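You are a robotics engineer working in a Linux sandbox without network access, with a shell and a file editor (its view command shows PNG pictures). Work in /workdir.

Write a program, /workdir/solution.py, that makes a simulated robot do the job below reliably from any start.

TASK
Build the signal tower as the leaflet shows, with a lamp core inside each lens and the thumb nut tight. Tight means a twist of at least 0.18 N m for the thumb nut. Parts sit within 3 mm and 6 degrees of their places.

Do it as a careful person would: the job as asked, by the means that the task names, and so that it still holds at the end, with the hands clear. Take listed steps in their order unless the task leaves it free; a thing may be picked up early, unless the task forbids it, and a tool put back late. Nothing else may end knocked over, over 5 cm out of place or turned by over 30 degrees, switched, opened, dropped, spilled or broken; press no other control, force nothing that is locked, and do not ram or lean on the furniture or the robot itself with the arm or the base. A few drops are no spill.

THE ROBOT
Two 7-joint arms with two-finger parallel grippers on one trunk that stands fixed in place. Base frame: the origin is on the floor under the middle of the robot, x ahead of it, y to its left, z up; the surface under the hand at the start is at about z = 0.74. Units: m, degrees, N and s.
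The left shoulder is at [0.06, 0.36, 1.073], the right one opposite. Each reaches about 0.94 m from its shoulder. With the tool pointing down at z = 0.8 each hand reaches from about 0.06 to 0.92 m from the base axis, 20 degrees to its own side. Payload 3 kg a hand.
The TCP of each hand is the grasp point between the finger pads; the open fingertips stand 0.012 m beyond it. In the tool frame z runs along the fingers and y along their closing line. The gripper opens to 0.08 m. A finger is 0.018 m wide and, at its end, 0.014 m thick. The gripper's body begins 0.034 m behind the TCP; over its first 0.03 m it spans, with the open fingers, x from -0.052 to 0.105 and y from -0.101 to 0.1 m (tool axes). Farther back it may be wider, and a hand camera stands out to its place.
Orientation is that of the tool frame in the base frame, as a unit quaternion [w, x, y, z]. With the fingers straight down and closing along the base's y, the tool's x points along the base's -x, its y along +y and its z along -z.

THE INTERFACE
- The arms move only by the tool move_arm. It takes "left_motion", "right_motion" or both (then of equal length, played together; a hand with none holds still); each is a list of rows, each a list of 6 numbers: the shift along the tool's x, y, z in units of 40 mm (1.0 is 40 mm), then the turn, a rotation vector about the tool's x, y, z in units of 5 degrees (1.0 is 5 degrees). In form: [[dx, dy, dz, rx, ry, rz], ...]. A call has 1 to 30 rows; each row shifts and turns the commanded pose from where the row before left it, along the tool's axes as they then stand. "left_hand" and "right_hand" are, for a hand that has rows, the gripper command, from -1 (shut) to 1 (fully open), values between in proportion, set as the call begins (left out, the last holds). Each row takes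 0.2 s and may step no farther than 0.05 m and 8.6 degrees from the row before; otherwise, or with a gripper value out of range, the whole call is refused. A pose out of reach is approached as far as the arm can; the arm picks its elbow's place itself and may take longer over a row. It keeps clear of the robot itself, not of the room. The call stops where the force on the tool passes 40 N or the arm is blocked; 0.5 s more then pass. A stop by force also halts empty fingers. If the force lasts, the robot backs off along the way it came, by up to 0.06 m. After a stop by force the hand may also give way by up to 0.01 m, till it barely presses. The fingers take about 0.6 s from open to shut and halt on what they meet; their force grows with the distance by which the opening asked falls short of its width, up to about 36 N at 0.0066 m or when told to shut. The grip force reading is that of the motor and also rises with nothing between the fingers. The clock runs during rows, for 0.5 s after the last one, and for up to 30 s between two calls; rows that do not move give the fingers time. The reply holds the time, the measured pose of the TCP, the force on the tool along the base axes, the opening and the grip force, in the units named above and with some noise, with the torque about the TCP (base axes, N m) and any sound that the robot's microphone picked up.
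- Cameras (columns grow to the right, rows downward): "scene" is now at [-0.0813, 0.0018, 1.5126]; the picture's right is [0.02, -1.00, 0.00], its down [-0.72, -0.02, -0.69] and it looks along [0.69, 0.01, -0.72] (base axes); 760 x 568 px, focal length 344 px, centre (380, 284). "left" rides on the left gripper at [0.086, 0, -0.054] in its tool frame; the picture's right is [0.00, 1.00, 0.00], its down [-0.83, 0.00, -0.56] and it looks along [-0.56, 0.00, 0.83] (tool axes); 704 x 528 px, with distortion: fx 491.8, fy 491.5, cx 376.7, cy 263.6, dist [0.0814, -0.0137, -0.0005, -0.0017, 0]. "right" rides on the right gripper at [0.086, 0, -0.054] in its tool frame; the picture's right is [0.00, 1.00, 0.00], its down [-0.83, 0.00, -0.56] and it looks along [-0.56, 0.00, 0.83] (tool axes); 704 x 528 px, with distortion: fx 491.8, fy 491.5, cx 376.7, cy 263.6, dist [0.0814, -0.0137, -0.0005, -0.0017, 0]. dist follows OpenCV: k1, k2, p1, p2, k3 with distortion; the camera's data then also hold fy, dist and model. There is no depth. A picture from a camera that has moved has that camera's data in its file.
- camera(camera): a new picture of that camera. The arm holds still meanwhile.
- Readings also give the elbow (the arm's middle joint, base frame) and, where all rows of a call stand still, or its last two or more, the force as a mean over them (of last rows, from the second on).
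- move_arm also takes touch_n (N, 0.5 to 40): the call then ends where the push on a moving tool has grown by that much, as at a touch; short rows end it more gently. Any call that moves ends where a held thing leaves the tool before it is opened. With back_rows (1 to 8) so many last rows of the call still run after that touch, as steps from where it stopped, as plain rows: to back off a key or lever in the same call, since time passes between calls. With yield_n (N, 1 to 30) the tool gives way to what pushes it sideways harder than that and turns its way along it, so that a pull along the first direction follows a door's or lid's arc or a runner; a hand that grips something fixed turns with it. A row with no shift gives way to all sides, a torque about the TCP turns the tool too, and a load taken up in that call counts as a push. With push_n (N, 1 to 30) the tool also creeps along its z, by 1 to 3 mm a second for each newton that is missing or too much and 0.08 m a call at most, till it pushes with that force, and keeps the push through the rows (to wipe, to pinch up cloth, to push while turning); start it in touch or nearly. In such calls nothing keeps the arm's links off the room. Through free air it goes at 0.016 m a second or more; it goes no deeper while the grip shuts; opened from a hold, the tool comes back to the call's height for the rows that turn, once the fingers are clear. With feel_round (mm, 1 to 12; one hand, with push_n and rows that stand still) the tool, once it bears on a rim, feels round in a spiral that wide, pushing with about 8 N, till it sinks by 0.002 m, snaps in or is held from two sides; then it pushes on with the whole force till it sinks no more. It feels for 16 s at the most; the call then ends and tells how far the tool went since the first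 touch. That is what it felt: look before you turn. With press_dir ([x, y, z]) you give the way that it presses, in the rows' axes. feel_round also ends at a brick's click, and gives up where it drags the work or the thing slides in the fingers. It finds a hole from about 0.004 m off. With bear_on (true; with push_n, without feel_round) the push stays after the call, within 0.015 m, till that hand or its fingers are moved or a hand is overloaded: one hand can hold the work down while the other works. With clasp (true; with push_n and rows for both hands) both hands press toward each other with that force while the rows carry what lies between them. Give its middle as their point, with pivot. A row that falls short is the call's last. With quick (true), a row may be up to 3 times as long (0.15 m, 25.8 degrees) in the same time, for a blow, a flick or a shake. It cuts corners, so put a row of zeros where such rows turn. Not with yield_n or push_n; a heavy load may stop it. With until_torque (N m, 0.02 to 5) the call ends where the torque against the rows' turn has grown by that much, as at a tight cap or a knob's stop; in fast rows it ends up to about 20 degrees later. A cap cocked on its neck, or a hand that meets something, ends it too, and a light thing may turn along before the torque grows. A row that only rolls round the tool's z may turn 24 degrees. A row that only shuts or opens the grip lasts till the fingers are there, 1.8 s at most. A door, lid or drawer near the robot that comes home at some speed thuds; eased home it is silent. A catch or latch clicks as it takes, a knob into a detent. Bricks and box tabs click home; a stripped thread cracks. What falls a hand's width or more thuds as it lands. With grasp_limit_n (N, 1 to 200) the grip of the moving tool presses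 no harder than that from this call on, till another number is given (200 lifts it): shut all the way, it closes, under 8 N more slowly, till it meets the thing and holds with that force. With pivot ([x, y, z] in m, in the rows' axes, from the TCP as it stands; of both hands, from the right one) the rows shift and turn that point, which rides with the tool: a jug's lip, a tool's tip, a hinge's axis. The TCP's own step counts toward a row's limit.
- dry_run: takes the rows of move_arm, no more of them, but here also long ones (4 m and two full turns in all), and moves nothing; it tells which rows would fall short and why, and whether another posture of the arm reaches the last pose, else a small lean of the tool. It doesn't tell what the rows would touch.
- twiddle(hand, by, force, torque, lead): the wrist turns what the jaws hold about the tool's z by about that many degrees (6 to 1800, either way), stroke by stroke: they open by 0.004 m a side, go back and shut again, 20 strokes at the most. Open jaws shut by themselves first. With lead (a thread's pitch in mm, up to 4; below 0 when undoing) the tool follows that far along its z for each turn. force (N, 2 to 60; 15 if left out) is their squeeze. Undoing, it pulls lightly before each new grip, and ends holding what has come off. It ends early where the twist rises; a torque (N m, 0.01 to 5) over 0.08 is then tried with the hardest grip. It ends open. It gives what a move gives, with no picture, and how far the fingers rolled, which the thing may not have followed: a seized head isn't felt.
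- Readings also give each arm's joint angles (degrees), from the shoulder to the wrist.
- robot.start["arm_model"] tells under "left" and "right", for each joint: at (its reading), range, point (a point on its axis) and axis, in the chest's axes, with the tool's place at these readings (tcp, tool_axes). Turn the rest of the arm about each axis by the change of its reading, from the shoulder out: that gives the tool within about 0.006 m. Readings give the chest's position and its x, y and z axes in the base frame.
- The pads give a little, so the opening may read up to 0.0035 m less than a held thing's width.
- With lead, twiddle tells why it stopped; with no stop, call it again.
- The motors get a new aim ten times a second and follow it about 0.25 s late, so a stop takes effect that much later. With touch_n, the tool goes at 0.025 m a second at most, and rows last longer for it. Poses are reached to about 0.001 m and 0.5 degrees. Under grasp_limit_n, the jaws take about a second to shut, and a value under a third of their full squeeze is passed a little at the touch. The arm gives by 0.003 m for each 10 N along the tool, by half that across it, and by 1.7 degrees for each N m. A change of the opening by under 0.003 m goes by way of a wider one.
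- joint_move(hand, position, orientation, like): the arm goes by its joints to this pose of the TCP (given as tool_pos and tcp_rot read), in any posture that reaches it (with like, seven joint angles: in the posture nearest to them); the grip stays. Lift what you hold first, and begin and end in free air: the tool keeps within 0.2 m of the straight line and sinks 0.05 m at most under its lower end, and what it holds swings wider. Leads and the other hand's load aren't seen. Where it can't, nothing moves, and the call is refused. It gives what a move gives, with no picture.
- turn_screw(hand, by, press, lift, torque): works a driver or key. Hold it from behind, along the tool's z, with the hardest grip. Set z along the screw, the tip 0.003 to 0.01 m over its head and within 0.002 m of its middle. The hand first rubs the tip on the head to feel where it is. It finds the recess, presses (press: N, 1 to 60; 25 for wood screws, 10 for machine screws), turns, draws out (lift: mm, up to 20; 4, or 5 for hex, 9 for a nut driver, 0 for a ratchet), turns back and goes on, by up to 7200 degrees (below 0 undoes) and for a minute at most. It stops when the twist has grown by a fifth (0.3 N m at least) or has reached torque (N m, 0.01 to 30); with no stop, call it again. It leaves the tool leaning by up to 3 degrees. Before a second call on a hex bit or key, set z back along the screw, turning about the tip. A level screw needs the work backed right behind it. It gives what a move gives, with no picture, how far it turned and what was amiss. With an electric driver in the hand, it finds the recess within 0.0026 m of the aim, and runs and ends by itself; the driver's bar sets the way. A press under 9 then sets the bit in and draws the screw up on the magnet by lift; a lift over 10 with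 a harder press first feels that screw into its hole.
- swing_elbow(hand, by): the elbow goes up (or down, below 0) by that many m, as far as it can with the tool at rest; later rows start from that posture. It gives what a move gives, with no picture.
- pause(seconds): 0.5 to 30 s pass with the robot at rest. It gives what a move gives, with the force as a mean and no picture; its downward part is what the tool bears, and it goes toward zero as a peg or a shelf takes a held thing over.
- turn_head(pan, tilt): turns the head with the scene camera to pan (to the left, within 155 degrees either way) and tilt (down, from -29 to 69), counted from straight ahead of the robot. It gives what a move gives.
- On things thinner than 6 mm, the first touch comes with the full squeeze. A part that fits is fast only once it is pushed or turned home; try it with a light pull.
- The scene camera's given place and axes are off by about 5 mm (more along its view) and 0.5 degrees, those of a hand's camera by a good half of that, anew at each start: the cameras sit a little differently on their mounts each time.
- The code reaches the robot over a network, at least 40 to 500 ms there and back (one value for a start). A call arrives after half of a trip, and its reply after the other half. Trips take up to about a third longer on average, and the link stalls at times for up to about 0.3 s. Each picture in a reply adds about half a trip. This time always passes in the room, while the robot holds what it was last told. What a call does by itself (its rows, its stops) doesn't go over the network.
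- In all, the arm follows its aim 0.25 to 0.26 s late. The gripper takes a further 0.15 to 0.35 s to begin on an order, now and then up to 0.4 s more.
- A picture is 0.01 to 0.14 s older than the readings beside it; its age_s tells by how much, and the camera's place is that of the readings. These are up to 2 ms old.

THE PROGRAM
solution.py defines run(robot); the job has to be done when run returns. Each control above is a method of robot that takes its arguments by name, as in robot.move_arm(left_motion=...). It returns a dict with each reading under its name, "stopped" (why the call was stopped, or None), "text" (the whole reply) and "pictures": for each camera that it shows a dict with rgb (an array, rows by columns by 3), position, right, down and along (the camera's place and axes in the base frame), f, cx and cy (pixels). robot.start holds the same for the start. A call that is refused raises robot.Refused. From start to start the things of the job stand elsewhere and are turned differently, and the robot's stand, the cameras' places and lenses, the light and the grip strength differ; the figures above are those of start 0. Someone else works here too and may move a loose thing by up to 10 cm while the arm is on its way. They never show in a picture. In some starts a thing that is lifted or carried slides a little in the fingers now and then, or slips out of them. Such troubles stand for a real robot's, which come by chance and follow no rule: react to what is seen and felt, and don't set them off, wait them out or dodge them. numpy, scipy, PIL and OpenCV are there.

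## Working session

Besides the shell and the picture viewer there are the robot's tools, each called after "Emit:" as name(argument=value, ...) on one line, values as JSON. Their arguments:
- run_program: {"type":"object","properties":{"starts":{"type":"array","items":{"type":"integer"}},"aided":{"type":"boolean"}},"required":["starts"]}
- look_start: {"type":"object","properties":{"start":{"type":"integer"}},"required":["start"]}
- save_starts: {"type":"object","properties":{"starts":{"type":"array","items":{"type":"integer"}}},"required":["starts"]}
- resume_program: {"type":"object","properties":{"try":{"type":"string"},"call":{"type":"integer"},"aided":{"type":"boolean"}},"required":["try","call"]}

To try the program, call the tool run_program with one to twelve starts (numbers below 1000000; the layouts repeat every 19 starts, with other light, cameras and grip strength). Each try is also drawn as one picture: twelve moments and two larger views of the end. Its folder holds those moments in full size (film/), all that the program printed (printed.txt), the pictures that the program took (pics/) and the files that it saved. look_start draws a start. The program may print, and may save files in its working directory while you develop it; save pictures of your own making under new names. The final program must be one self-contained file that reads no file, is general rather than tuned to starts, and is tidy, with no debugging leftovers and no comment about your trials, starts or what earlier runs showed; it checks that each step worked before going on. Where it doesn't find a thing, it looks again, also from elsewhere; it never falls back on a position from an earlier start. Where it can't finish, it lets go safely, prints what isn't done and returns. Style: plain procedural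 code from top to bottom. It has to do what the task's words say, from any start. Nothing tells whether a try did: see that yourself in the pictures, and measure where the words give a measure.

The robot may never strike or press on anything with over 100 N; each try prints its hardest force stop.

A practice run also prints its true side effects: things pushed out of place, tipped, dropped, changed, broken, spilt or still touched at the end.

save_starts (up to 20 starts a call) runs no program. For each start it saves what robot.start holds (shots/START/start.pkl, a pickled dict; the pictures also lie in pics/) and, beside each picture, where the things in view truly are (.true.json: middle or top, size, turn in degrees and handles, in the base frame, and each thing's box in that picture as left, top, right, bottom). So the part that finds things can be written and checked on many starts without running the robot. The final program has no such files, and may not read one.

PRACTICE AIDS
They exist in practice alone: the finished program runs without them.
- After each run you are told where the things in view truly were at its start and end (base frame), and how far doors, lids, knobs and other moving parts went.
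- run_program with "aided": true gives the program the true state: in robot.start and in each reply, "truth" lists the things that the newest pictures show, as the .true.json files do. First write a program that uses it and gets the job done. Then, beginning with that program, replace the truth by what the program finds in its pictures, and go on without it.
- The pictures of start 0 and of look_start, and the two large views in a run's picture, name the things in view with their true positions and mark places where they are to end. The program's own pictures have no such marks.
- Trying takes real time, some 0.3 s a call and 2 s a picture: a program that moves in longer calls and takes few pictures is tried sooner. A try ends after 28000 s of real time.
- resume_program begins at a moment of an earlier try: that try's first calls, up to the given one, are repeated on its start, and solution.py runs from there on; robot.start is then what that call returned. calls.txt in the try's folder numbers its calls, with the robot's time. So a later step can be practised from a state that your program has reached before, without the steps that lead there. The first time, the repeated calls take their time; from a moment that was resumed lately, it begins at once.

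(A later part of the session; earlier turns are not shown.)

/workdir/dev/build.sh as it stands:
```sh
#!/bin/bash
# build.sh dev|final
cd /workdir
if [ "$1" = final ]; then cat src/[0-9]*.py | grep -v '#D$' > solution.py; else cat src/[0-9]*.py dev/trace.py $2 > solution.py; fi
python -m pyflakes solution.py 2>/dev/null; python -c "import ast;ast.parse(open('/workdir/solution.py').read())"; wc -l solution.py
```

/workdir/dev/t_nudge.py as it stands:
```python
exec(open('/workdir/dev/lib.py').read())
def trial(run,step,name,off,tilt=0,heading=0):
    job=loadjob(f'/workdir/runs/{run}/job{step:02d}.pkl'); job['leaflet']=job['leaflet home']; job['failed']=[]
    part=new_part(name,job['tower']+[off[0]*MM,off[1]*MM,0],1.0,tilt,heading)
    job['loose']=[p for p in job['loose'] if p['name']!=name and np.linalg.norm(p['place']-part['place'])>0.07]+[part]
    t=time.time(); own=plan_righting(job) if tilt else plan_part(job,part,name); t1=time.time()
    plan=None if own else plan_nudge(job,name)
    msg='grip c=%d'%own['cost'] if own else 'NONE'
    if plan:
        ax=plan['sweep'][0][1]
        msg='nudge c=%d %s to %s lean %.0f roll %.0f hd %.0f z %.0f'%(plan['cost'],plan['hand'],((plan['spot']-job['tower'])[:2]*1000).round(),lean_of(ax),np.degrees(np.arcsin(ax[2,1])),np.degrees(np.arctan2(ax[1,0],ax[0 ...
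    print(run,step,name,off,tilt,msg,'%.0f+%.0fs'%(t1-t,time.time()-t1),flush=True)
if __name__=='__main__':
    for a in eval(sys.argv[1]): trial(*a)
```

```bash
cd /workdir; cp /tmp/src_020/*.py src/; rm dev/t_nudge.py; dev/build.sh dev; cmp solution.py /tmp/sol_020.py && echo same; cat > dev/verdict.sh <<'E'
#!/bin/bash
cd /workdir; grep -H "^Step\|^Not done\|^Getting\|UNEXPECTED\|^Still" runs/$1_*/printed.txt | sed 's#runs/##; s#/printed.txt##' | cut -c1-170
E
chmod +x dev/verdict.sh
```

```text
1788 solution.py
same
```

Emit:
run_program(starts=[1001,1002,1003,1004,1005,1006,1007,1008,1009,1010,1011,1012])

```text
start 1001: the program ran to its end; ended at 730 s after 304 calls; force stops 0; side effects: none; picture: runs/024_start1001/film.png
truly, at the start (base frame, m): lamp core middle [0.584, 0.092, 0.752], turned 110.0 degrees; green lens middle [0.512, 0.123, 0.755], turned 82.0 degrees; divider disc middle [0.561, -0.001, 0.747], turned -144.0 degrees; lamp core middle [0.675, 0.277, 0.752], turned 115.0 degrees; orange lens middle [0.517, 0.402, 0.755], turned -74.0 degrees; divider disc middle [0.738, 0.161, 0.747], turned 118.0 degrees; lamp core middle [0.515, 0.198, 0.752], turned 60.0 degrees; red lens middle [0.517, 0.271, 0.755], turned -129.0 degrees; buzzer middle [0.69, -0.024, 0.752], turned -64.0 degrees; top cover middle [0.62, 0.2, 0.747], turned 118.0 degrees; thumb nut middle [0.697, -0.145, 0.748], turned 14.0 degrees
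truly, at the end (base frame, m): green lens middle [0.648, 0.126, 0.79], turned -158.0 degrees; divider disc middle [0.648, 0.125, 0.846], turned -157.0 degrees; orange lens middle [0.649, 0.125, 0.828], turned -46.0 degrees; divider disc middle [0.649, 0.125, 0.809], turned 46.0 degrees; red lens middle [0.648, 0.124, 0.865], turned -135.0 degrees; buzzer middle [0.648, 0.125, 0.89], turned -92.0 degrees; top cover middle [0.647, 0.125, 0.909], turned 82.0 degrees; thumb nut middle [0.648, 0.125, 0.924], turned -101.0 degrees; grey t-shirt middle [0.515, -0.492, 0.75]; black lead middle [0.571, 0.544, 0.743]; white lead middle [0.571, 0.652, 0.743]; black plug middle [0.683, 0.517, 0.747], turned -90.0 degrees; black plug middle [0.683, 0.571, 0.747], turned -90.0 degrees; white plug middle [0.683, 0.625, 0.747], turned -90.0 degrees; white plug middle [0.683, 0.679, 0.747], turned -90.0 degrees
0.01 q=[30, 47, 16, 65, -12, 69, -30] {'grasp_limit_n': 20.0, 'right_hand': 0.083}  
   724.9 move r n=2 p=[647.1, 126.2, 980.4] hd=-105 ln=-0.3 gap=43.3 F=[-0.4, 0.1, 0.8] T=-0.02 q=[30, 47, 16, 63, -12, 71, -30]   
   729.7 move r n=20 p=[452.7, -397.4, 1081.8] hd=180 ln=-0.0 gap=43.3 F=[0.4, -1.0, 0.5] T=-0.02 q=[-1, -28, -4, 145, -2, 63, -4]   
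The signal tower is built and its nut is tight.

start 1002: the program ran to its end; ended at 632 s after 281 calls; force stops 0; side effects: none; picture: runs/024_start1002/film.png
truly, at the start (base frame, m): lamp core middle [0.782, 0.43, 0.752], turned -12.0 degrees; green lens middle [0.691, 0.035, 0.755], turned 11.0 degrees; divider disc middle [0.641, 0.317, 0.747], turned -109.0 degrees; lamp core middle [0.76, 0.214, 0.752], turned -14.0 degrees; orange lens middle [0.562, 0.182, 0.755], turned -81.0 degrees; divider disc middle [0.75, 0.298, 0.747], turned 14.0 degrees; lamp core middle [0.605, 0.395, 0.752], turned 0.0 degrees; red lens middle [0.687, -0.191, 0.755], turned 79.0 degrees; buzzer middle [0.605, -0.114, 0.752], turned -159.0 degrees; top cover middle [0.615, 0.458, 0.747], turned -33.0 degrees; thumb nut middle [0.678, 0.206, 0.748], turned -174.0 degrees; black lead middle [0.621, 0.544, 0.743]; black plug middle [0.733, 0.517, 0.747], turned -90.0 degrees; black plug middle [0.733, 0.571, 0.747], turned -90.0 degrees; white lead middle [0.621, 0.652, 0.743]; white plug middle [0.732, 0.625, 0.747], turned -90.0 degrees
truly, at the end (base frame, m): green lens middle [0.698, 0.125, 0.79], turned 21.0 degrees; divider disc middle [0.699, 0.126, 0.846], turned -143.0 degrees; orange lens middle [0.698, 0.126, 0.828], turned 117.0 degrees; divider disc middle [0.698, 0.125, 0.809], turned -16.0 degrees; red lens middle [0.699, 0.126, 0.865], turned 123.0 degrees; buzzer middle [0.699, 0.125, 0.89], turned -147.0 degrees; top cover middle [0.697, 0.125, 0.909], turned -50.0 degrees; thumb nut middle [0.698, 0.125, 0.924], turned -16.0 degrees; grey t-shirt middle [0.565, -0.492, 0.75]; black lead middle [0.621, 0.544, 0.743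]; white lead middle [0.621, 0.652, 0.743]; black plug middle [0.733, 0.517, 0.747], turned -90.0 degrees; black plug middle [0.733, 0.571, 0.747], turned -90.0 degrees; white plug middle [0.732, 0.625, 0.747], turned -90.0 degrees
.4] T=0.0 q=[6, 30, 17, 94, -10, 57, -60] {'grasp_limit_n': 20.0, 'left_hand': 0.06}  
   627.5 move l n=2 p=[696.6, 125.8, 979.2] hd=94 ln=-0.1 gap=42.4 F=[-0.6, -0.2, -0.1] T=0.01 q=[6, 28, 17, 94, -10, 59, -60]   
   631.6 move l n=17 p=[450.7, 520.9, 1078.6] hd=180 ln=-0.0 gap=42.4 F=[0.0, 0.1, 0.6] T=-0.01 q=[-17, -22, -5, 140, -2, 62, -21]   
The signal tower is built and its nut is tight.

start 1003: the program ran to its end; ended at 758 s after 274 calls; force stops 0; side effects: none; picture: runs/024_start1003/film.png
truly, at the start (base frame, m): lamp core middle [0.504, 0.023, 0.752], turned -112.0 degrees; green lens middle [0.612, -0.169, 0.755], turned -78.0 degrees; divider disc middle [0.744, 0.137, 0.747], turned 146.0 degrees; lamp core middle [0.738, 0.07, 0.752], turned -20.0 degrees; orange lens middle [0.735, 0.239, 0.755], turned -75.0 degrees; divider disc middle [0.499, 0.173, 0.747], turned 103.0 degrees; lamp core middle [0.494, 0.314, 0.752], turned 141.0 degrees; red lens middle [0.705, -0.222, 0.755], turned -147.0 degrees; buzzer middle [0.506, -0.247, 0.752], turned 86.0 degrees; top cover middle [0.575, 0.258, 0.747], turned 65.0 degrees; thumb nut middle [0.716, -0.015, 0.748], turned -172.0 degrees; black lead middle [0.571, 0.494, 0.743]; black plug middle [0.683, 0.467, 0.747], turned -90.0 degrees
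truly, at the end (base frame, m): green lens middle [0.648, 0.075, 0.79], turned -69.0 degrees; divider disc middle [0.648, 0.075, 0.846], turned 72.0 degrees; orange lens middle [0.648, 0.075, 0.828], turned 35.0 degrees; divider disc middle [0.648, 0.075, 0.809], turned 82.0 degrees; red lens middle [0.648, 0.075, 0.865], turned 16.0 degrees; buzzer middle [0.649, 0.075, 0.89], turned 88.0 degrees; top cover middle [0.648, 0.074, 0.909], turned 17.0 degrees; thumb nut middle [0.648, 0.075, 0.924], turned 152.0 degrees; grey t-shirt middle [0.515, -0.542, 0.75]; black lead middle [0.571, 0.494, 0.743]; white lead middle [0.571, 0.602, 0.743]; black plug middle [0.683, 0.521, 0.747], turned -90.0 degrees; black plug middle [0.683, 0.467, 0.747], turned -90.0 degrees; white plug middle [0.683, 0.575, 0.747], turned -90.0 degrees; white plug middle [0.683, 0.629, 0.747], turned -90.0 degrees; red plug middle [0.683, 0.685, 0.747], turned -90.0 degrees
=-0.02 q=[24, 40, 18, 77, -12, 64, -30] {'grasp_limit_n': 20.0, 'right_hand': 0.07}  
   753.7 move r n=2 p=[647.2, 75.0, 979.2] hd=-108 ln=0.1 gap=42.8 F=[-0.4, 0.3, 0.9] T=-0.02 q=[24, 39, 18, 76, -12, 66, -30]   
   758.3 move r n=17 p=[447.0, -421.1, 1076.1] hd=180 ln=-0.2 gap=42.8 F=[-0.2, -0.1, 0.9] T=-0.03 q=[-5, -28, -4, 146, -2, 62, -7]   
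The signal tower is built and its nut is tight.

start 1004: the program ran to its end; ended at 658 s after 302 calls; force stops 0; side effects: none; picture: runs/024_start1004/film.png
truly, at the start (base frame, m): lamp core middle [0.73, 0.176, 0.752], turned 137.0 degrees; green lens middle [0.532, -0.075, 0.755], turned 82.0 degrees; divider disc middle [0.53, 0.102, 0.747], turned -154.0 degrees; lamp core middle [0.539, 0.194, 0.752], turned 7.0 degrees; orange lens middle [0.687, 0.257, 0.755], turned 74.0 degrees; divider disc middle [0.639, 0.167, 0.747], turned 108.0 degrees; lamp core middle [0.521, 0.016, 0.752], turned -95.0 degrees; red lens middle [0.616, -0.03, 0.755], turned -17.0 degrees; buzzer middle [0.503, -0.219, 0.752], turned 101.0 degrees; top cover middle [0.577, 0.32, 0.747], turned -110.0 degrees; thumb nut middle [0.697, -0.055, 0.748], turned -145.0 degrees; black plug middle [0.683, 0.467, 0.747], turned -90.0 degrees; leaflet middle [0.868, 0.093, 0.883], turned -89.0 degrees; black lead middle [0.571, 0.494, 0.743]; black plug middle [0.683, 0.521, 0.747], turned -90.0 degrees; white plug middle [0.682, 0.575, 0.747], turned -90.0 degrees
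truly, at the end (base frame, m): green lens middle [0.648, 0.076, 0.79], turned -29.0 degrees; divider disc middle [0.648, 0.076, 0.809], turned 179.0 degrees; orange lens middle [0.648, 0.075, 0.828], turned -165.0 degrees; divider disc middle [0.648, 0.074, 0.847], turned 105.0 degrees; red lens middle [0.647, 0.074, 0.865], turned -23.0 degrees; buzzer middle [0.647, 0.075, 0.89], turned 153.0 degrees; top cover middle [0.647, 0.075, 0.909], turned -169.0 degrees; thumb nut middle [0.648, 0.075, 0.924], turned 46.0 degrees; black lead middle [0.571, 0.494, 0.743]; grey t-shirt middle [0.515, -0.542, 0.75]; white lead middle [0.571, 0.602, 0.743]; black plug middle [0.683, 0.521, 0.747], turned -90.0 degrees; black plug middle [0.683, 0.467, 0.747], turned -90.0 degrees; white plug middle [0.682, 0.575, 0.747], turned -90.0 degrees; white plug middle [0.682, 0.629, 0.747], turned -90.0 degrees; red plug middle [0.682, 0.685, 0.747], turned -90.0 degrees
=-0.02 q=[24, 40, 17, 77, -12, 64, -28] {'grasp_limit_n': 20.0, 'right_hand': 0.077}  
   653.7 move r n=2 p=[648.0, 75.2, 978.9] hd=-109 ln=0.1 gap=43.1 F=[-0.1, -0.1, 1.0] T=0.01 q=[24, 39, 17, 76, -12, 66, -28]   
   658.0 move r n=17 p=[448.1, -422.5, 1078.4] hd=180 ln=0.1 gap=43.1 F=[-0.1, 0.3, -0.1] T=-0.02 q=[-5, -28, -4, 145, -2, 62, -7]   
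The signal tower is built and its nut is tight.

start 1005: the program ran to its end; ended at 664 s after 310 calls; force stops 0; side effects: none; picture: runs/024_start1005/film.png
truly, at the start (base frame, m): lamp core middle [0.628, 0.286, 0.752], turned 15.0 degrees; green lens middle [0.736, -0.117, 0.755], turned -172.0 degrees; divider disc middle [0.724, 0.152, 0.747], turned -11.0 degrees; lamp core middle [0.707, 0.448, 0.752], turned -104.0 degrees; orange lens middle [0.621, 0.36, 0.755], turned 179.0 degrees; divider disc middle [0.537, 0.303, 0.747], turned -162.0 degrees; lamp core middle [0.522, 0.489, 0.752], turned 5.0 degrees; red lens middle [0.518, 0.054, 0.755], turned -142.0 degrees; buzzer middle [0.524, -0.142, 0.752], turned -9.0 degrees; top cover middle [0.569, 0.216, 0.747], turned -122.0 degrees; thumb nut middle [0.727, -0.003, 0.748], turned 90.0 degrees; black lead middle [0.571, 0.544, 0.743]
truly, at the end (base frame, m): green lens middle [0.648, 0.125, 0.79], turned 38.0 degrees; divider disc middle [0.648, 0.124, 0.809], turned -96.0 degrees; orange lens middle [0.649, 0.125, 0.828], turned 179.0 degrees; divider disc middle [0.649, 0.124, 0.847], turned 145.0 degrees; lamp core middle [0.647, 0.125, 0.865], turned -146.0 degrees; red lens middle [0.648, 0.125, 0.865], turned 63.0 degrees; buzzer middle [0.648, 0.125, 0.89], turned 75.0 degrees; top cover middle [0.649, 0.126, 0.909], turned -148.0 degrees; thumb nut middle [0.648, 0.125, 0.924], turned 63.0 degrees; grey t-shirt middle [0.515, -0.492, 0.75]; black lead middle [0.571, 0.544, 0.743]; white lead middle [0.571, 0.652, 0.743]; black plug middle [0.683, 0.517, 0.747], turned -90.0 degrees; black plug middle [0.683, 0.571, 0.747], turned -90.0 degrees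; white plug middle [0.683, 0.625, 0.747], turned -90.0 degrees; white plug middle [0.683, 0.679, 0.747], turned -90.0 degrees
T=-0.02 q=[30, 47, 15, 65, -12, 69, -25] {'grasp_limit_n': 20.0, 'right_hand': 0.08}  
   658.1 move r n=2 p=[647.7, 124.8, 979.2] hd=-111 ln=-0.1 gap=43.2 F=[0.1, -0.4, -0.2] T=0.01 q=[30, 47, 15, 64, -12, 71, -25]   
   663.5 move r n=23 p=[452.8, -398.2, 1079.7] hd=180 ln=0.1 gap=43.2 F=[0.7, -0.2, -0.2] T=0.0 q=[-1, -27, -5, 145, -2, 63, -4]   
The signal tower is built and its nut is tight.

start 1006: the program ran to its end; ended at 706 s after 318 calls; force stops 0; side effects: none; picture: runs/024_start1006/film.png
truly, at the start (base frame, m): lamp core middle [0.744, 0.465, 0.752], turned -2.0 degrees; green lens middle [0.716, 0.04, 0.755], turned 132.0 degrees; divider disc middle [0.535, -0.065, 0.747], turned -82.0 degrees; lamp core middle [0.681, 0.321, 0.752], turned -170.0 degrees; orange lens middle [0.676, 0.225, 0.755], turned -167.0 degrees; divider disc middle [0.801, 0.329, 0.747], turned 124.0 degrees; lamp core middle [0.503, 0.115, 0.752], turned 153.0 degrees; red lens middle [0.512, 0.052, 0.755], turned -180.0 degrees; buzzer middle [0.654, -0.078, 0.752], turned 134.0 degrees; top cover middle [0.571, 0.245, 0.747], turned 97.0 degrees; thumb nut middle [0.729, -0.173, 0.748], turned 148.0 degrees; leaflet middle [0.849, 0.022, 0.883], turned -89.0 degrees
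truly, at the end (base frame, m): green lens middle [0.648, 0.125, 0.79], turned -127.0 degrees; divider disc middle [0.648, 0.125, 0.846], turned -57.0 degrees; orange lens middle [0.648, 0.125, 0.828], turned 140.0 degrees; divider disc middle [0.649, 0.125, 0.809], turned 103.0 degrees; red lens middle [0.648, 0.126, 0.865], turned 24.0 degrees; buzzer middle [0.649, 0.126, 0.89], turned 137.0 degrees; top cover middle [0.648, 0.124, 0.909], turned 60.0 degrees; thumb nut middle [0.648, 0.125, 0.924], turned 89.0 degrees; grey t-shirt middle [0.515, -0.492, 0.75]; black lead middle [0.571, 0.544, 0.743]; white lead middle [0.571, 0.652, 0.743]; black plug middle [0.683, 0.517, 0.747], turned -90.0 degrees; black plug middle [0.683, 0.571, 0.747], turned -90.0 degrees; white plug middle [0.683, 0.625, 0.747], turned -90.0 degrees; white plug middle [0.683, 0.679, 0.747], turned -90.0 degrees
01 q=[30, 48, 16, 64, -13, 70, -29] {'grasp_limit_n': 20.0, 'right_hand': 0.093}  
   701.0 move r n=2 p=[648.6, 123.8, 979.2] hd=-106 ln=0.2 gap=43.7 F=[-0.3, 0.3, -0.2] T=0.01 q=[30, 47, 16, 63, -12, 72, -30]   
   705.6 move r n=20 p=[450.6, -400.6, 1074.4] hd=-180 ln=-0.0 gap=43.7 F=[-0.3, -0.9, -0.6] T=-0.01 q=[-2, -28, -4, 146, -2, 62, -4]   
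The signal tower is built and its nut is tight.

start 1007: the program ran to its end; ended at 864 s after 341 calls; force stops 0; side effects: none; picture: runs/024_start1007/film.png
truly, at the start (base frame, m): lamp core middle [0.744, -0.081, 0.752], turned -97.0 degrees; green lens middle [0.742, -0.179, 0.755], turned -166.0 degrees; divider disc middle [0.516, -0.022, 0.747], turned 69.0 degrees; lamp core middle [0.683, 0.151, 0.752], turned -84.0 degrees; orange lens middle [0.6, 0.247, 0.755], turned 71.0 degrees; divider disc middle [0.608, 0.356, 0.747], turned 28.0 degrees; lamp core middle [0.7, -0.115, 0.752], turned 169.0 degrees; red lens middle [0.563, 0.131, 0.755], turned -158.0 degrees; buzzer middle [0.567, -0.239, 0.752], turned -88.0 degrees; top cover middle [0.742, 0.351, 0.747], turned -153.0 degrees; thumb nut middle [0.749, 0.004, 0.748], turned 0.0 degrees; leaflet middle [0.869, 0.075, 0.883], turned -90.0 degrees
truly, at the end (base frame, m): green lens middle [0.648, 0.075, 0.79], turned -106.0 degrees; divider disc middle [0.648, 0.075, 0.809], turned 117.0 degrees; orange lens middle [0.648, 0.075, 0.828], turned -179.0 degrees; divider disc middle [0.648, 0.075, 0.847], turned -36.0 degrees; red lens middle [0.647, 0.075, 0.865], turned -35.0 degrees; buzzer middle [0.647, 0.075, 0.89], turned -77.0 degrees; top cover middle [0.648, 0.076, 0.909], turned -154.0 degrees; thumb nut middle [0.648, 0.075, 0.924], turned -39.0 degrees; grey t-shirt middle [0.515, -0.542, 0.75]; black lead middle [0.571, 0.494, 0.743]; white lead middle [0.571, 0.602, 0.743]; black plug middle [0.683, 0.521, 0.747], turned -90.0 degrees; black plug middle [0.683, 0.467, 0.747], turned -90.0 degrees; white plug middle [0.682, 0.575, 0.747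], turned -90.0 degrees; white plug middle [0.682, 0.629, 0.747], turned -90.0 degrees; red plug middle [0.682, 0.685, 0.747], turned -90.0 degrees
] T=0.02 q=[24, 40, 17, 77, -12, 64, -24] {'grasp_limit_n': 20.0, 'right_hand': 0.085}  
   859.5 move r n=2 p=[649.5, 74.8, 978.6] hd=-114 ln=0.2 gap=43.4 F=[0.8, -0.4, 0.3] T=0.01 q=[24, 40, 17, 76, -12, 66, -24]   
   864.1 move r n=17 p=[448.6, -424.0, 1078.8] hd=-180 ln=-0.1 gap=43.4 F=[0.9, 0.5, 0.2] T=0.04 q=[-5, -28, -4, 145, -2, 62, -8]   
The signal tower is built and its nut is tight.

start 1008: the program ran to its end; ended at 803 s after 338 calls; force stops 0; side effects: none; picture: runs/024_start1008/film.png
truly, at the start (base frame, m): lamp core middle [0.707, 0.388, 0.752], turned -54.0 degrees; green lens middle [0.832, -0.104, 0.755], turned -32.0 degrees; divider disc middle [0.625, 0.009, 0.747], turned 104.0 degrees; lamp core middle [0.807, 0.384, 0.752], turned -34.0 degrees; orange lens middle [0.616, 0.089, 0.755], turned -23.0 degrees; divider disc middle [0.639, 0.311, 0.747], turned 70.0 degrees; lamp core middle [0.718, 0.048, 0.752], turned -137.0 degrees; red lens middle [0.826, 0.021, 0.755], turned 104.0 degrees; buzzer middle [0.711, -0.05, 0.752], turned 51.0 degrees; top cover middle [0.813, 0.214, 0.747], turned 21.0 degrees; thumb nut middle [0.828, 0.279, 0.748], turned -66.0 degrees; black lead middle [0.671, 0.544, 0.743]; black plug middle [0.783, 0.517, 0.747], turned -90.0 degrees
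truly, at the end (base frame, m): green lens middle [0.748, 0.125, 0.79], turned -112.0 degrees; divider disc middle [0.748, 0.125, 0.809], turned 124.0 degrees; orange lens middle [0.749, 0.124, 0.828], turned -32.0 degrees; divider disc middle [0.748, 0.125, 0.847], turned 28.0 degrees; red lens middle [0.748, 0.125, 0.865], turned 19.0 degrees; buzzer middle [0.747, 0.125, 0.89], turned 66.0 degrees; top cover middle [0.748, 0.125, 0.909], turned -65.0 degrees; thumb nut middle [0.748, 0.125, 0.924], turned 143.0 degrees; grey t-shirt middle [0.615, -0.492, 0.75]; black lead middle [0.671, 0.544, 0.743]; white lead middle [0.671, 0.652, 0.743]
 T=-0.01 q=[8, 39, 15, 79, -11, 63, -61] {'grasp_limit_n': 20.0, 'left_hand': 0.07}  
   799.0 move l n=2 p=[748.8, 124.6, 980.3] hd=94 ln=0.1 gap=42.8 F=[-0.7, -0.1, -0.3] T=-0.01 q=[8, 38, 15, 78, -10, 66, -62]   
   803.2 move l n=17 p=[447.1, 523.0, 1080.4] hd=-180 ln=-0.2 gap=42.8 F=[-0.2, 0.5, -0.1] T=0.0 q=[-17, -23, -6, 141, -2, 62, -21]   
The signal tower is built and its nut is tight.

start 1009: the program ran to its end; ended at 711 s after 337 calls; force stops 0; side effects: none; picture: runs/024_start1009/film.png
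truly, at the start (base frame, m): lamp core middle [0.523, 0.021, 0.752], turned 130.0 degrees; green lens middle [0.735, -0.26, 0.755], turned -19.0 degrees; divider disc middle [0.543, -0.256, 0.747], turned -81.0 degrees; lamp core middle [0.57, -0.19, 0.752], turned -31.0 degrees; orange lens middle [0.601, 0.274, 0.755], turned 5.0 degrees; divider disc middle [0.725, 0.194, 0.747], turned 40.0 degrees; lamp core middle [0.738, 0.028, 0.752], turned 44.0 degrees; red lens middle [0.724, -0.175, 0.755], turned 25.0 degrees; buzzer middle [0.664, 0.09, 0.752], turned 164.0 degrees; top cover middle [0.577, -0.091, 0.747], turned -74.0 degrees; thumb nut middle [0.588, -0.35, 0.748], turned -95.0 degrees; black lead middle [0.571, 0.394, 0.743]; black plug middle [0.683, 0.367, 0.747], turned -90.0 degrees; black plug middle [0.683, 0.421, 0.747], turned -90.0 degrees; white lead middle [0.571, 0.502, 0.743]
truly, at the end (base frame, m): green lens middle [0.649, -0.025, 0.79], turned -158.0 degrees; divider disc middle [0.648, -0.026, 0.846], turned -48.0 degrees; orange lens middle [0.648, -0.025, 0.828], turned 172.0 degrees; divider disc middle [0.648, -0.025, 0.809], turned 10.0 degrees; red lens middle [0.648, -0.026, 0.865], turned -94.0 degrees; buzzer middle [0.648, -0.025, 0.89], turned 142.0 degrees; top cover middle [0.649, -0.025, 0.909], turned -66.0 degrees; thumb nut middle [0.648, -0.025, 0.924], turned 126.0 degrees; black lead middle [0.571, 0.394, 0.743]; white lead middle [0.571, 0.502, 0.743]; grey t-shirt middle [0.515, -0.642, 0.75]; black plug middle [0.683, 0.421, 0.747], turned -90.0 degrees; white plug middle [0.683, 0.475, 0.747], turned -90.0 degrees; black plug middle [0.683, 0.367, 0.747], turned -90.0 degrees; white plug middle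 [0.683, 0.529, 0.747], turned -90.0 degrees; red plug middle [0.683, 0.585, 0.747], turned -90.0 degrees
 T=0.01 q=[16, 30, 16, 95, -10, 57, -28] {'grasp_limit_n': 20.0, 'right_hand': 0.07}  
   706.1 move r n=2 p=[649.1, -24.7, 979.2] hd=-116 ln=0.1 gap=42.8 F=[0.4, 0.2, 1.0] T=-0.03 q=[16, 28, 17, 94, -9, 59, -29]   
   710.5 move r n=17 p=[447.8, -472.2, 1079.3] hd=180 ln=-0.1 gap=42.8 F=[-0.4, 0.7, 0.2] T=0.02 q=[-11, -26, -5, 144, -2, 62, -14]   
The signal tower is built and its nut is tight.

start 1010: the program ran to its end; ended at 692 s after 276 calls; force stops 0; side effects: none; picture: runs/024_start1010/film.png
truly, at the start (base frame, m): lamp core middle [0.595, 0.18, 0.752], turned -57.0 degrees; green lens middle [0.598, 0.024, 0.755], turned 51.0 degrees; divider disc middle [0.578, -0.168, 0.747], turned -134.0 degrees; lamp core middle [0.869, 0.352, 0.752], turned 123.0 degrees; orange lens middle [0.729, 0.316, 0.755], turned -94.0 degrees; divider disc middle [0.662, 0.399, 0.747], turned 19.0 degrees; lamp core middle [0.735, 0.25, 0.752], turned 166.0 degrees; red lens middle [0.772, 0.167, 0.755], turned 111.0 degrees; buzzer middle [0.693, -0.112, 0.752], turned 142.0 degrees; top cover middle [0.663, 0.225, 0.747], turned 40.0 degrees; thumb nut middle [0.587, -0.069, 0.748], turned -69.0 degrees; black lead middle [0.621, 0.494, 0.743]; black plug middle [0.733, 0.467, 0.747], turned -90.0 degrees
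truly, at the end (base frame, m): green lens middle [0.698, 0.075, 0.79], turned 51.0 degrees; divider disc middle [0.698, 0.076, 0.809], turned -35.0 degrees; orange lens middle [0.698, 0.076, 0.828], turned -114.0 degrees; divider disc middle [0.698, 0.075, 0.847], turned -2.0 degrees; red lens middle [0.699, 0.075, 0.865], turned 67.0 degrees; buzzer middle [0.698, 0.075, 0.89], turned 148.0 degrees; top cover middle [0.697, 0.075, 0.909], turned 25.0 degrees; thumb nut middle [0.698, 0.075, 0.924], turned -150.0 degrees; grey t-shirt middle [0.565, -0.542, 0.75]; black lead middle [0.621, 0.494, 0.743]; white lead middle [0.621, 0.602, 0.743]; black plug middle [0.733, 0.521, 0.747], turned -90.0 degrees; black plug middle [0.733, 0.467, 0.747], turned -90.0 degrees; white plug middle [0.732, 0.575, 0.747], turned -90.0 degrees
-0.6] T=0.01 q=[9, 34, 18, 88, -11, 60, -63] {'grasp_limit_n': 20.0, 'left_hand': 0.075}  
   687.3 move l n=2 p=[698.6, 74.5, 979.9] hd=87 ln=-0.3 gap=43.0 F=[-0.5, 0.4, 0.2] T=-0.03 q=[9, 33, 19, 87, -11, 62, -63]   
   691.6 move l n=17 p=[447.2, 496.6, 1081.4] hd=180 ln=-0.1 gap=43.0 F=[0.2, 0.5, 0.3] T=0.0 q=[-15, -25, -4, 142, -2, 62, -18]   
The signal tower is built and its nut is tight.

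start 1011: the program ran to its end; ended at 729 s after 286 calls; force stops 0; side effects: none; picture: runs/024_start1011/film.png
truly, at the start (base frame, m): lamp core middle [0.601, 0.238, 0.752], turned 154.0 degrees; green lens middle [0.756, 0.009, 0.755], turned -102.0 degrees; divider disc middle [0.582, -0.184, 0.747], turned -156.0 degrees; lamp core middle [0.719, 0.371, 0.752], turned -150.0 degrees; orange lens middle [0.695, 0.277, 0.755], turned 144.0 degrees; divider disc middle [0.721, 0.437, 0.747], turned 84.0 degrees; lamp core middle [0.784, 0.076, 0.752], turned 132.0 degrees; red lens middle [0.614, 0.145, 0.755], turned 36.0 degrees; buzzer middle [0.622, -0.048, 0.752], turned 5.0 degrees; top cover middle [0.59, 0.43, 0.747], turned 112.0 degrees; thumb nut middle [0.551, 0.06, 0.748], turned 164.0 degrees
truly, at the end (base frame, m): green lens middle [0.698, 0.125, 0.79], turned -82.0 degrees; divider disc middle [0.698, 0.125, 0.846], turned -51.0 degrees; orange lens middle [0.698, 0.126, 0.828], turned 132.0 degrees; divider disc middle [0.699, 0.125, 0.809], turned 57.0 degrees; red lens middle [0.698, 0.125, 0.865], turned 30.0 degrees; buzzer middle [0.698, 0.126, 0.89], turned 7.0 degrees; top cover middle [0.699, 0.125, 0.909], turned 44.0 degrees; thumb nut middle [0.698, 0.125, 0.924], turned 46.0 degrees; grey t-shirt middle [0.565, -0.492, 0.75]; black lead middle [0.621, 0.544, 0.743]; white lead middle [0.621, 0.652, 0.743]; black plug middle [0.733, 0.517, 0.747], turned -90.0 degrees; black plug middle [0.733, 0.571, 0.747], turned -90.0 degrees; white plug middle [0.732, 0.625, 0.747], turned -90.0 degrees
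T=-0.02 q=[5, 30, 18, 94, -10, 57, -62] {'grasp_limit_n': 20.0, 'left_hand': 0.07}  
   724.3 move l n=2 p=[698.7, 126.4, 980.3] hd=92 ln=-0.1 gap=42.8 F=[-0.1, 0.7, -0.4] T=0.04 q=[5, 29, 18, 93, -10, 60, -62]   
   728.7 move l n=17 p=[451.2, 521.4, 1080.9] hd=-180 ln=-0.2 gap=42.8 F=[0.2, -0.1, -0.2] T=-0.01 q=[-18, -22, -4, 140, -2, 62, -21]   
The signal tower is built and its nut is tight.

start 1012: the program ran to its end; ended at 789 s after 316 calls; force stops 0; side effects: none; picture: runs/024_start1012/film.png
truly, at the start (base frame, m): lamp core middle [0.611, -0.039, 0.752], turned -33.0 degrees; green lens middle [0.69, -0.055, 0.755], turned -58.0 degrees; divider disc middle [0.524, -0.178, 0.747], turned 27.0 degrees; lamp core middle [0.729, 0.046, 0.752], turned -65.0 degrees; orange lens middle [0.521, 0.232, 0.755], turned -13.0 degrees; divider disc middle [0.522, 0.065, 0.747], turned 61.0 degrees; lamp core middle [0.709, 0.184, 0.752], turned -116.0 degrees; red lens middle [0.611, -0.262, 0.755], turned -39.0 degrees; buzzer middle [0.638, -0.146, 0.752], turned -88.0 degrees; top cover middle [0.874, 0.285, 0.747], turned -106.0 degrees; thumb nut middle [0.68, 0.117, 0.748], turned 69.0 degrees; black lead middle [0.571, 0.444, 0.743]; black plug middle [0.683, 0.417, 0.747], turned -90.0 degrees
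truly, at the end (base frame, m): green lens middle [0.648, 0.024, 0.79], turned -39.0 degrees; divider disc middle [0.648, 0.024, 0.846], turned 55.0 degrees; orange lens middle [0.648, 0.025, 0.828], turned 137.0 degrees; divider disc middle [0.648, 0.025, 0.809], turned 42.0 degrees; red lens middle [0.649, 0.025, 0.865], turned 136.0 degrees; buzzer middle [0.649, 0.025, 0.89], turned -75.0 degrees; top cover middle [0.648, 0.026, 0.909], turned 177.0 degrees; thumb nut middle [0.648, 0.025, 0.924], turned -45.0 degrees; black lead middle [0.571, 0.444, 0.743]; grey t-shirt middle [0.515, -0.592, 0.75]; white lead middle [0.571, 0.552, 0.743]; black plug middle [0.683, 0.471, 0.747], turned -90.0 degrees; white plug middle [0.683, 0.525, 0.747], turned -90.0 degrees; black plug middle [0.683, 0.417, 0.747], turned -90.0 degrees; white plug middle [0.683, 0.579, 0.747], turned -90.0 degrees; red plug middle [0.683, 0.635, 0.747], turned -90.0 degrees
] T=-0.01 q=[11, 30, 22, 95, -12, 57, -61] {'grasp_limit_n': 20.0, 'left_hand': 0.1}  
   784.5 move l n=2 p=[648.0, 24.3, 979.9] hd=82 ln=-0.2 gap=44.0 F=[-1.0, -0.3, 0.3] T=-0.02 q=[11, 29, 22, 94, -12, 59, -62]   
   788.8 move l n=17 p=[448.6, 473.3, 1081.2] hd=180 ln=-0.2 gap=44.0 F=[0.5, 0.3, 0.4] T=-0.02 q=[-14, -26, -2, 143, -1, 62, -16]   
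The signal tower is built and its nut is tight.
```

```bash
cd /workdir; dev/verdict.sh 024; ls; ls tries 2>/dev/null | tail; cat dev/build.sh; cat dev/verdict.sh
```

```text
024_start1001:Step 4, lamp core: the lamp core is no longer where it was
024_start1006:Step 1, lamp core: the lamp core is no longer where it was
024_start1007:Step 3, divider disc: the divider disc is no longer where it was
024_start1008:Step 1, lamp core: the lamp core is no longer where it was
dev
pics
runs
shots
solution.py
src
start0
#!/bin/bash
# build.sh dev|final
cd /workdir
if [ "$1" = final ]; then cat src/[0-9]*.py | grep -v '#D$' > solution.py; else cat src/[0-9]*.py dev/trace.py $2 > solution.py; fi
python -m pyflakes solution.py 2>/dev/null; python -c "import ast;ast.parse(open('/workdir/solution.py').read())"; wc -l solution.py
#!/bin/bash
cd /workdir; grep -H "^Step\|^Not done\|^Getting\|UNEXPECTED\|^Still" runs/$1_*/printed.txt | sed 's#runs/##; s#/printed.txt##' | cut -c1-170
```

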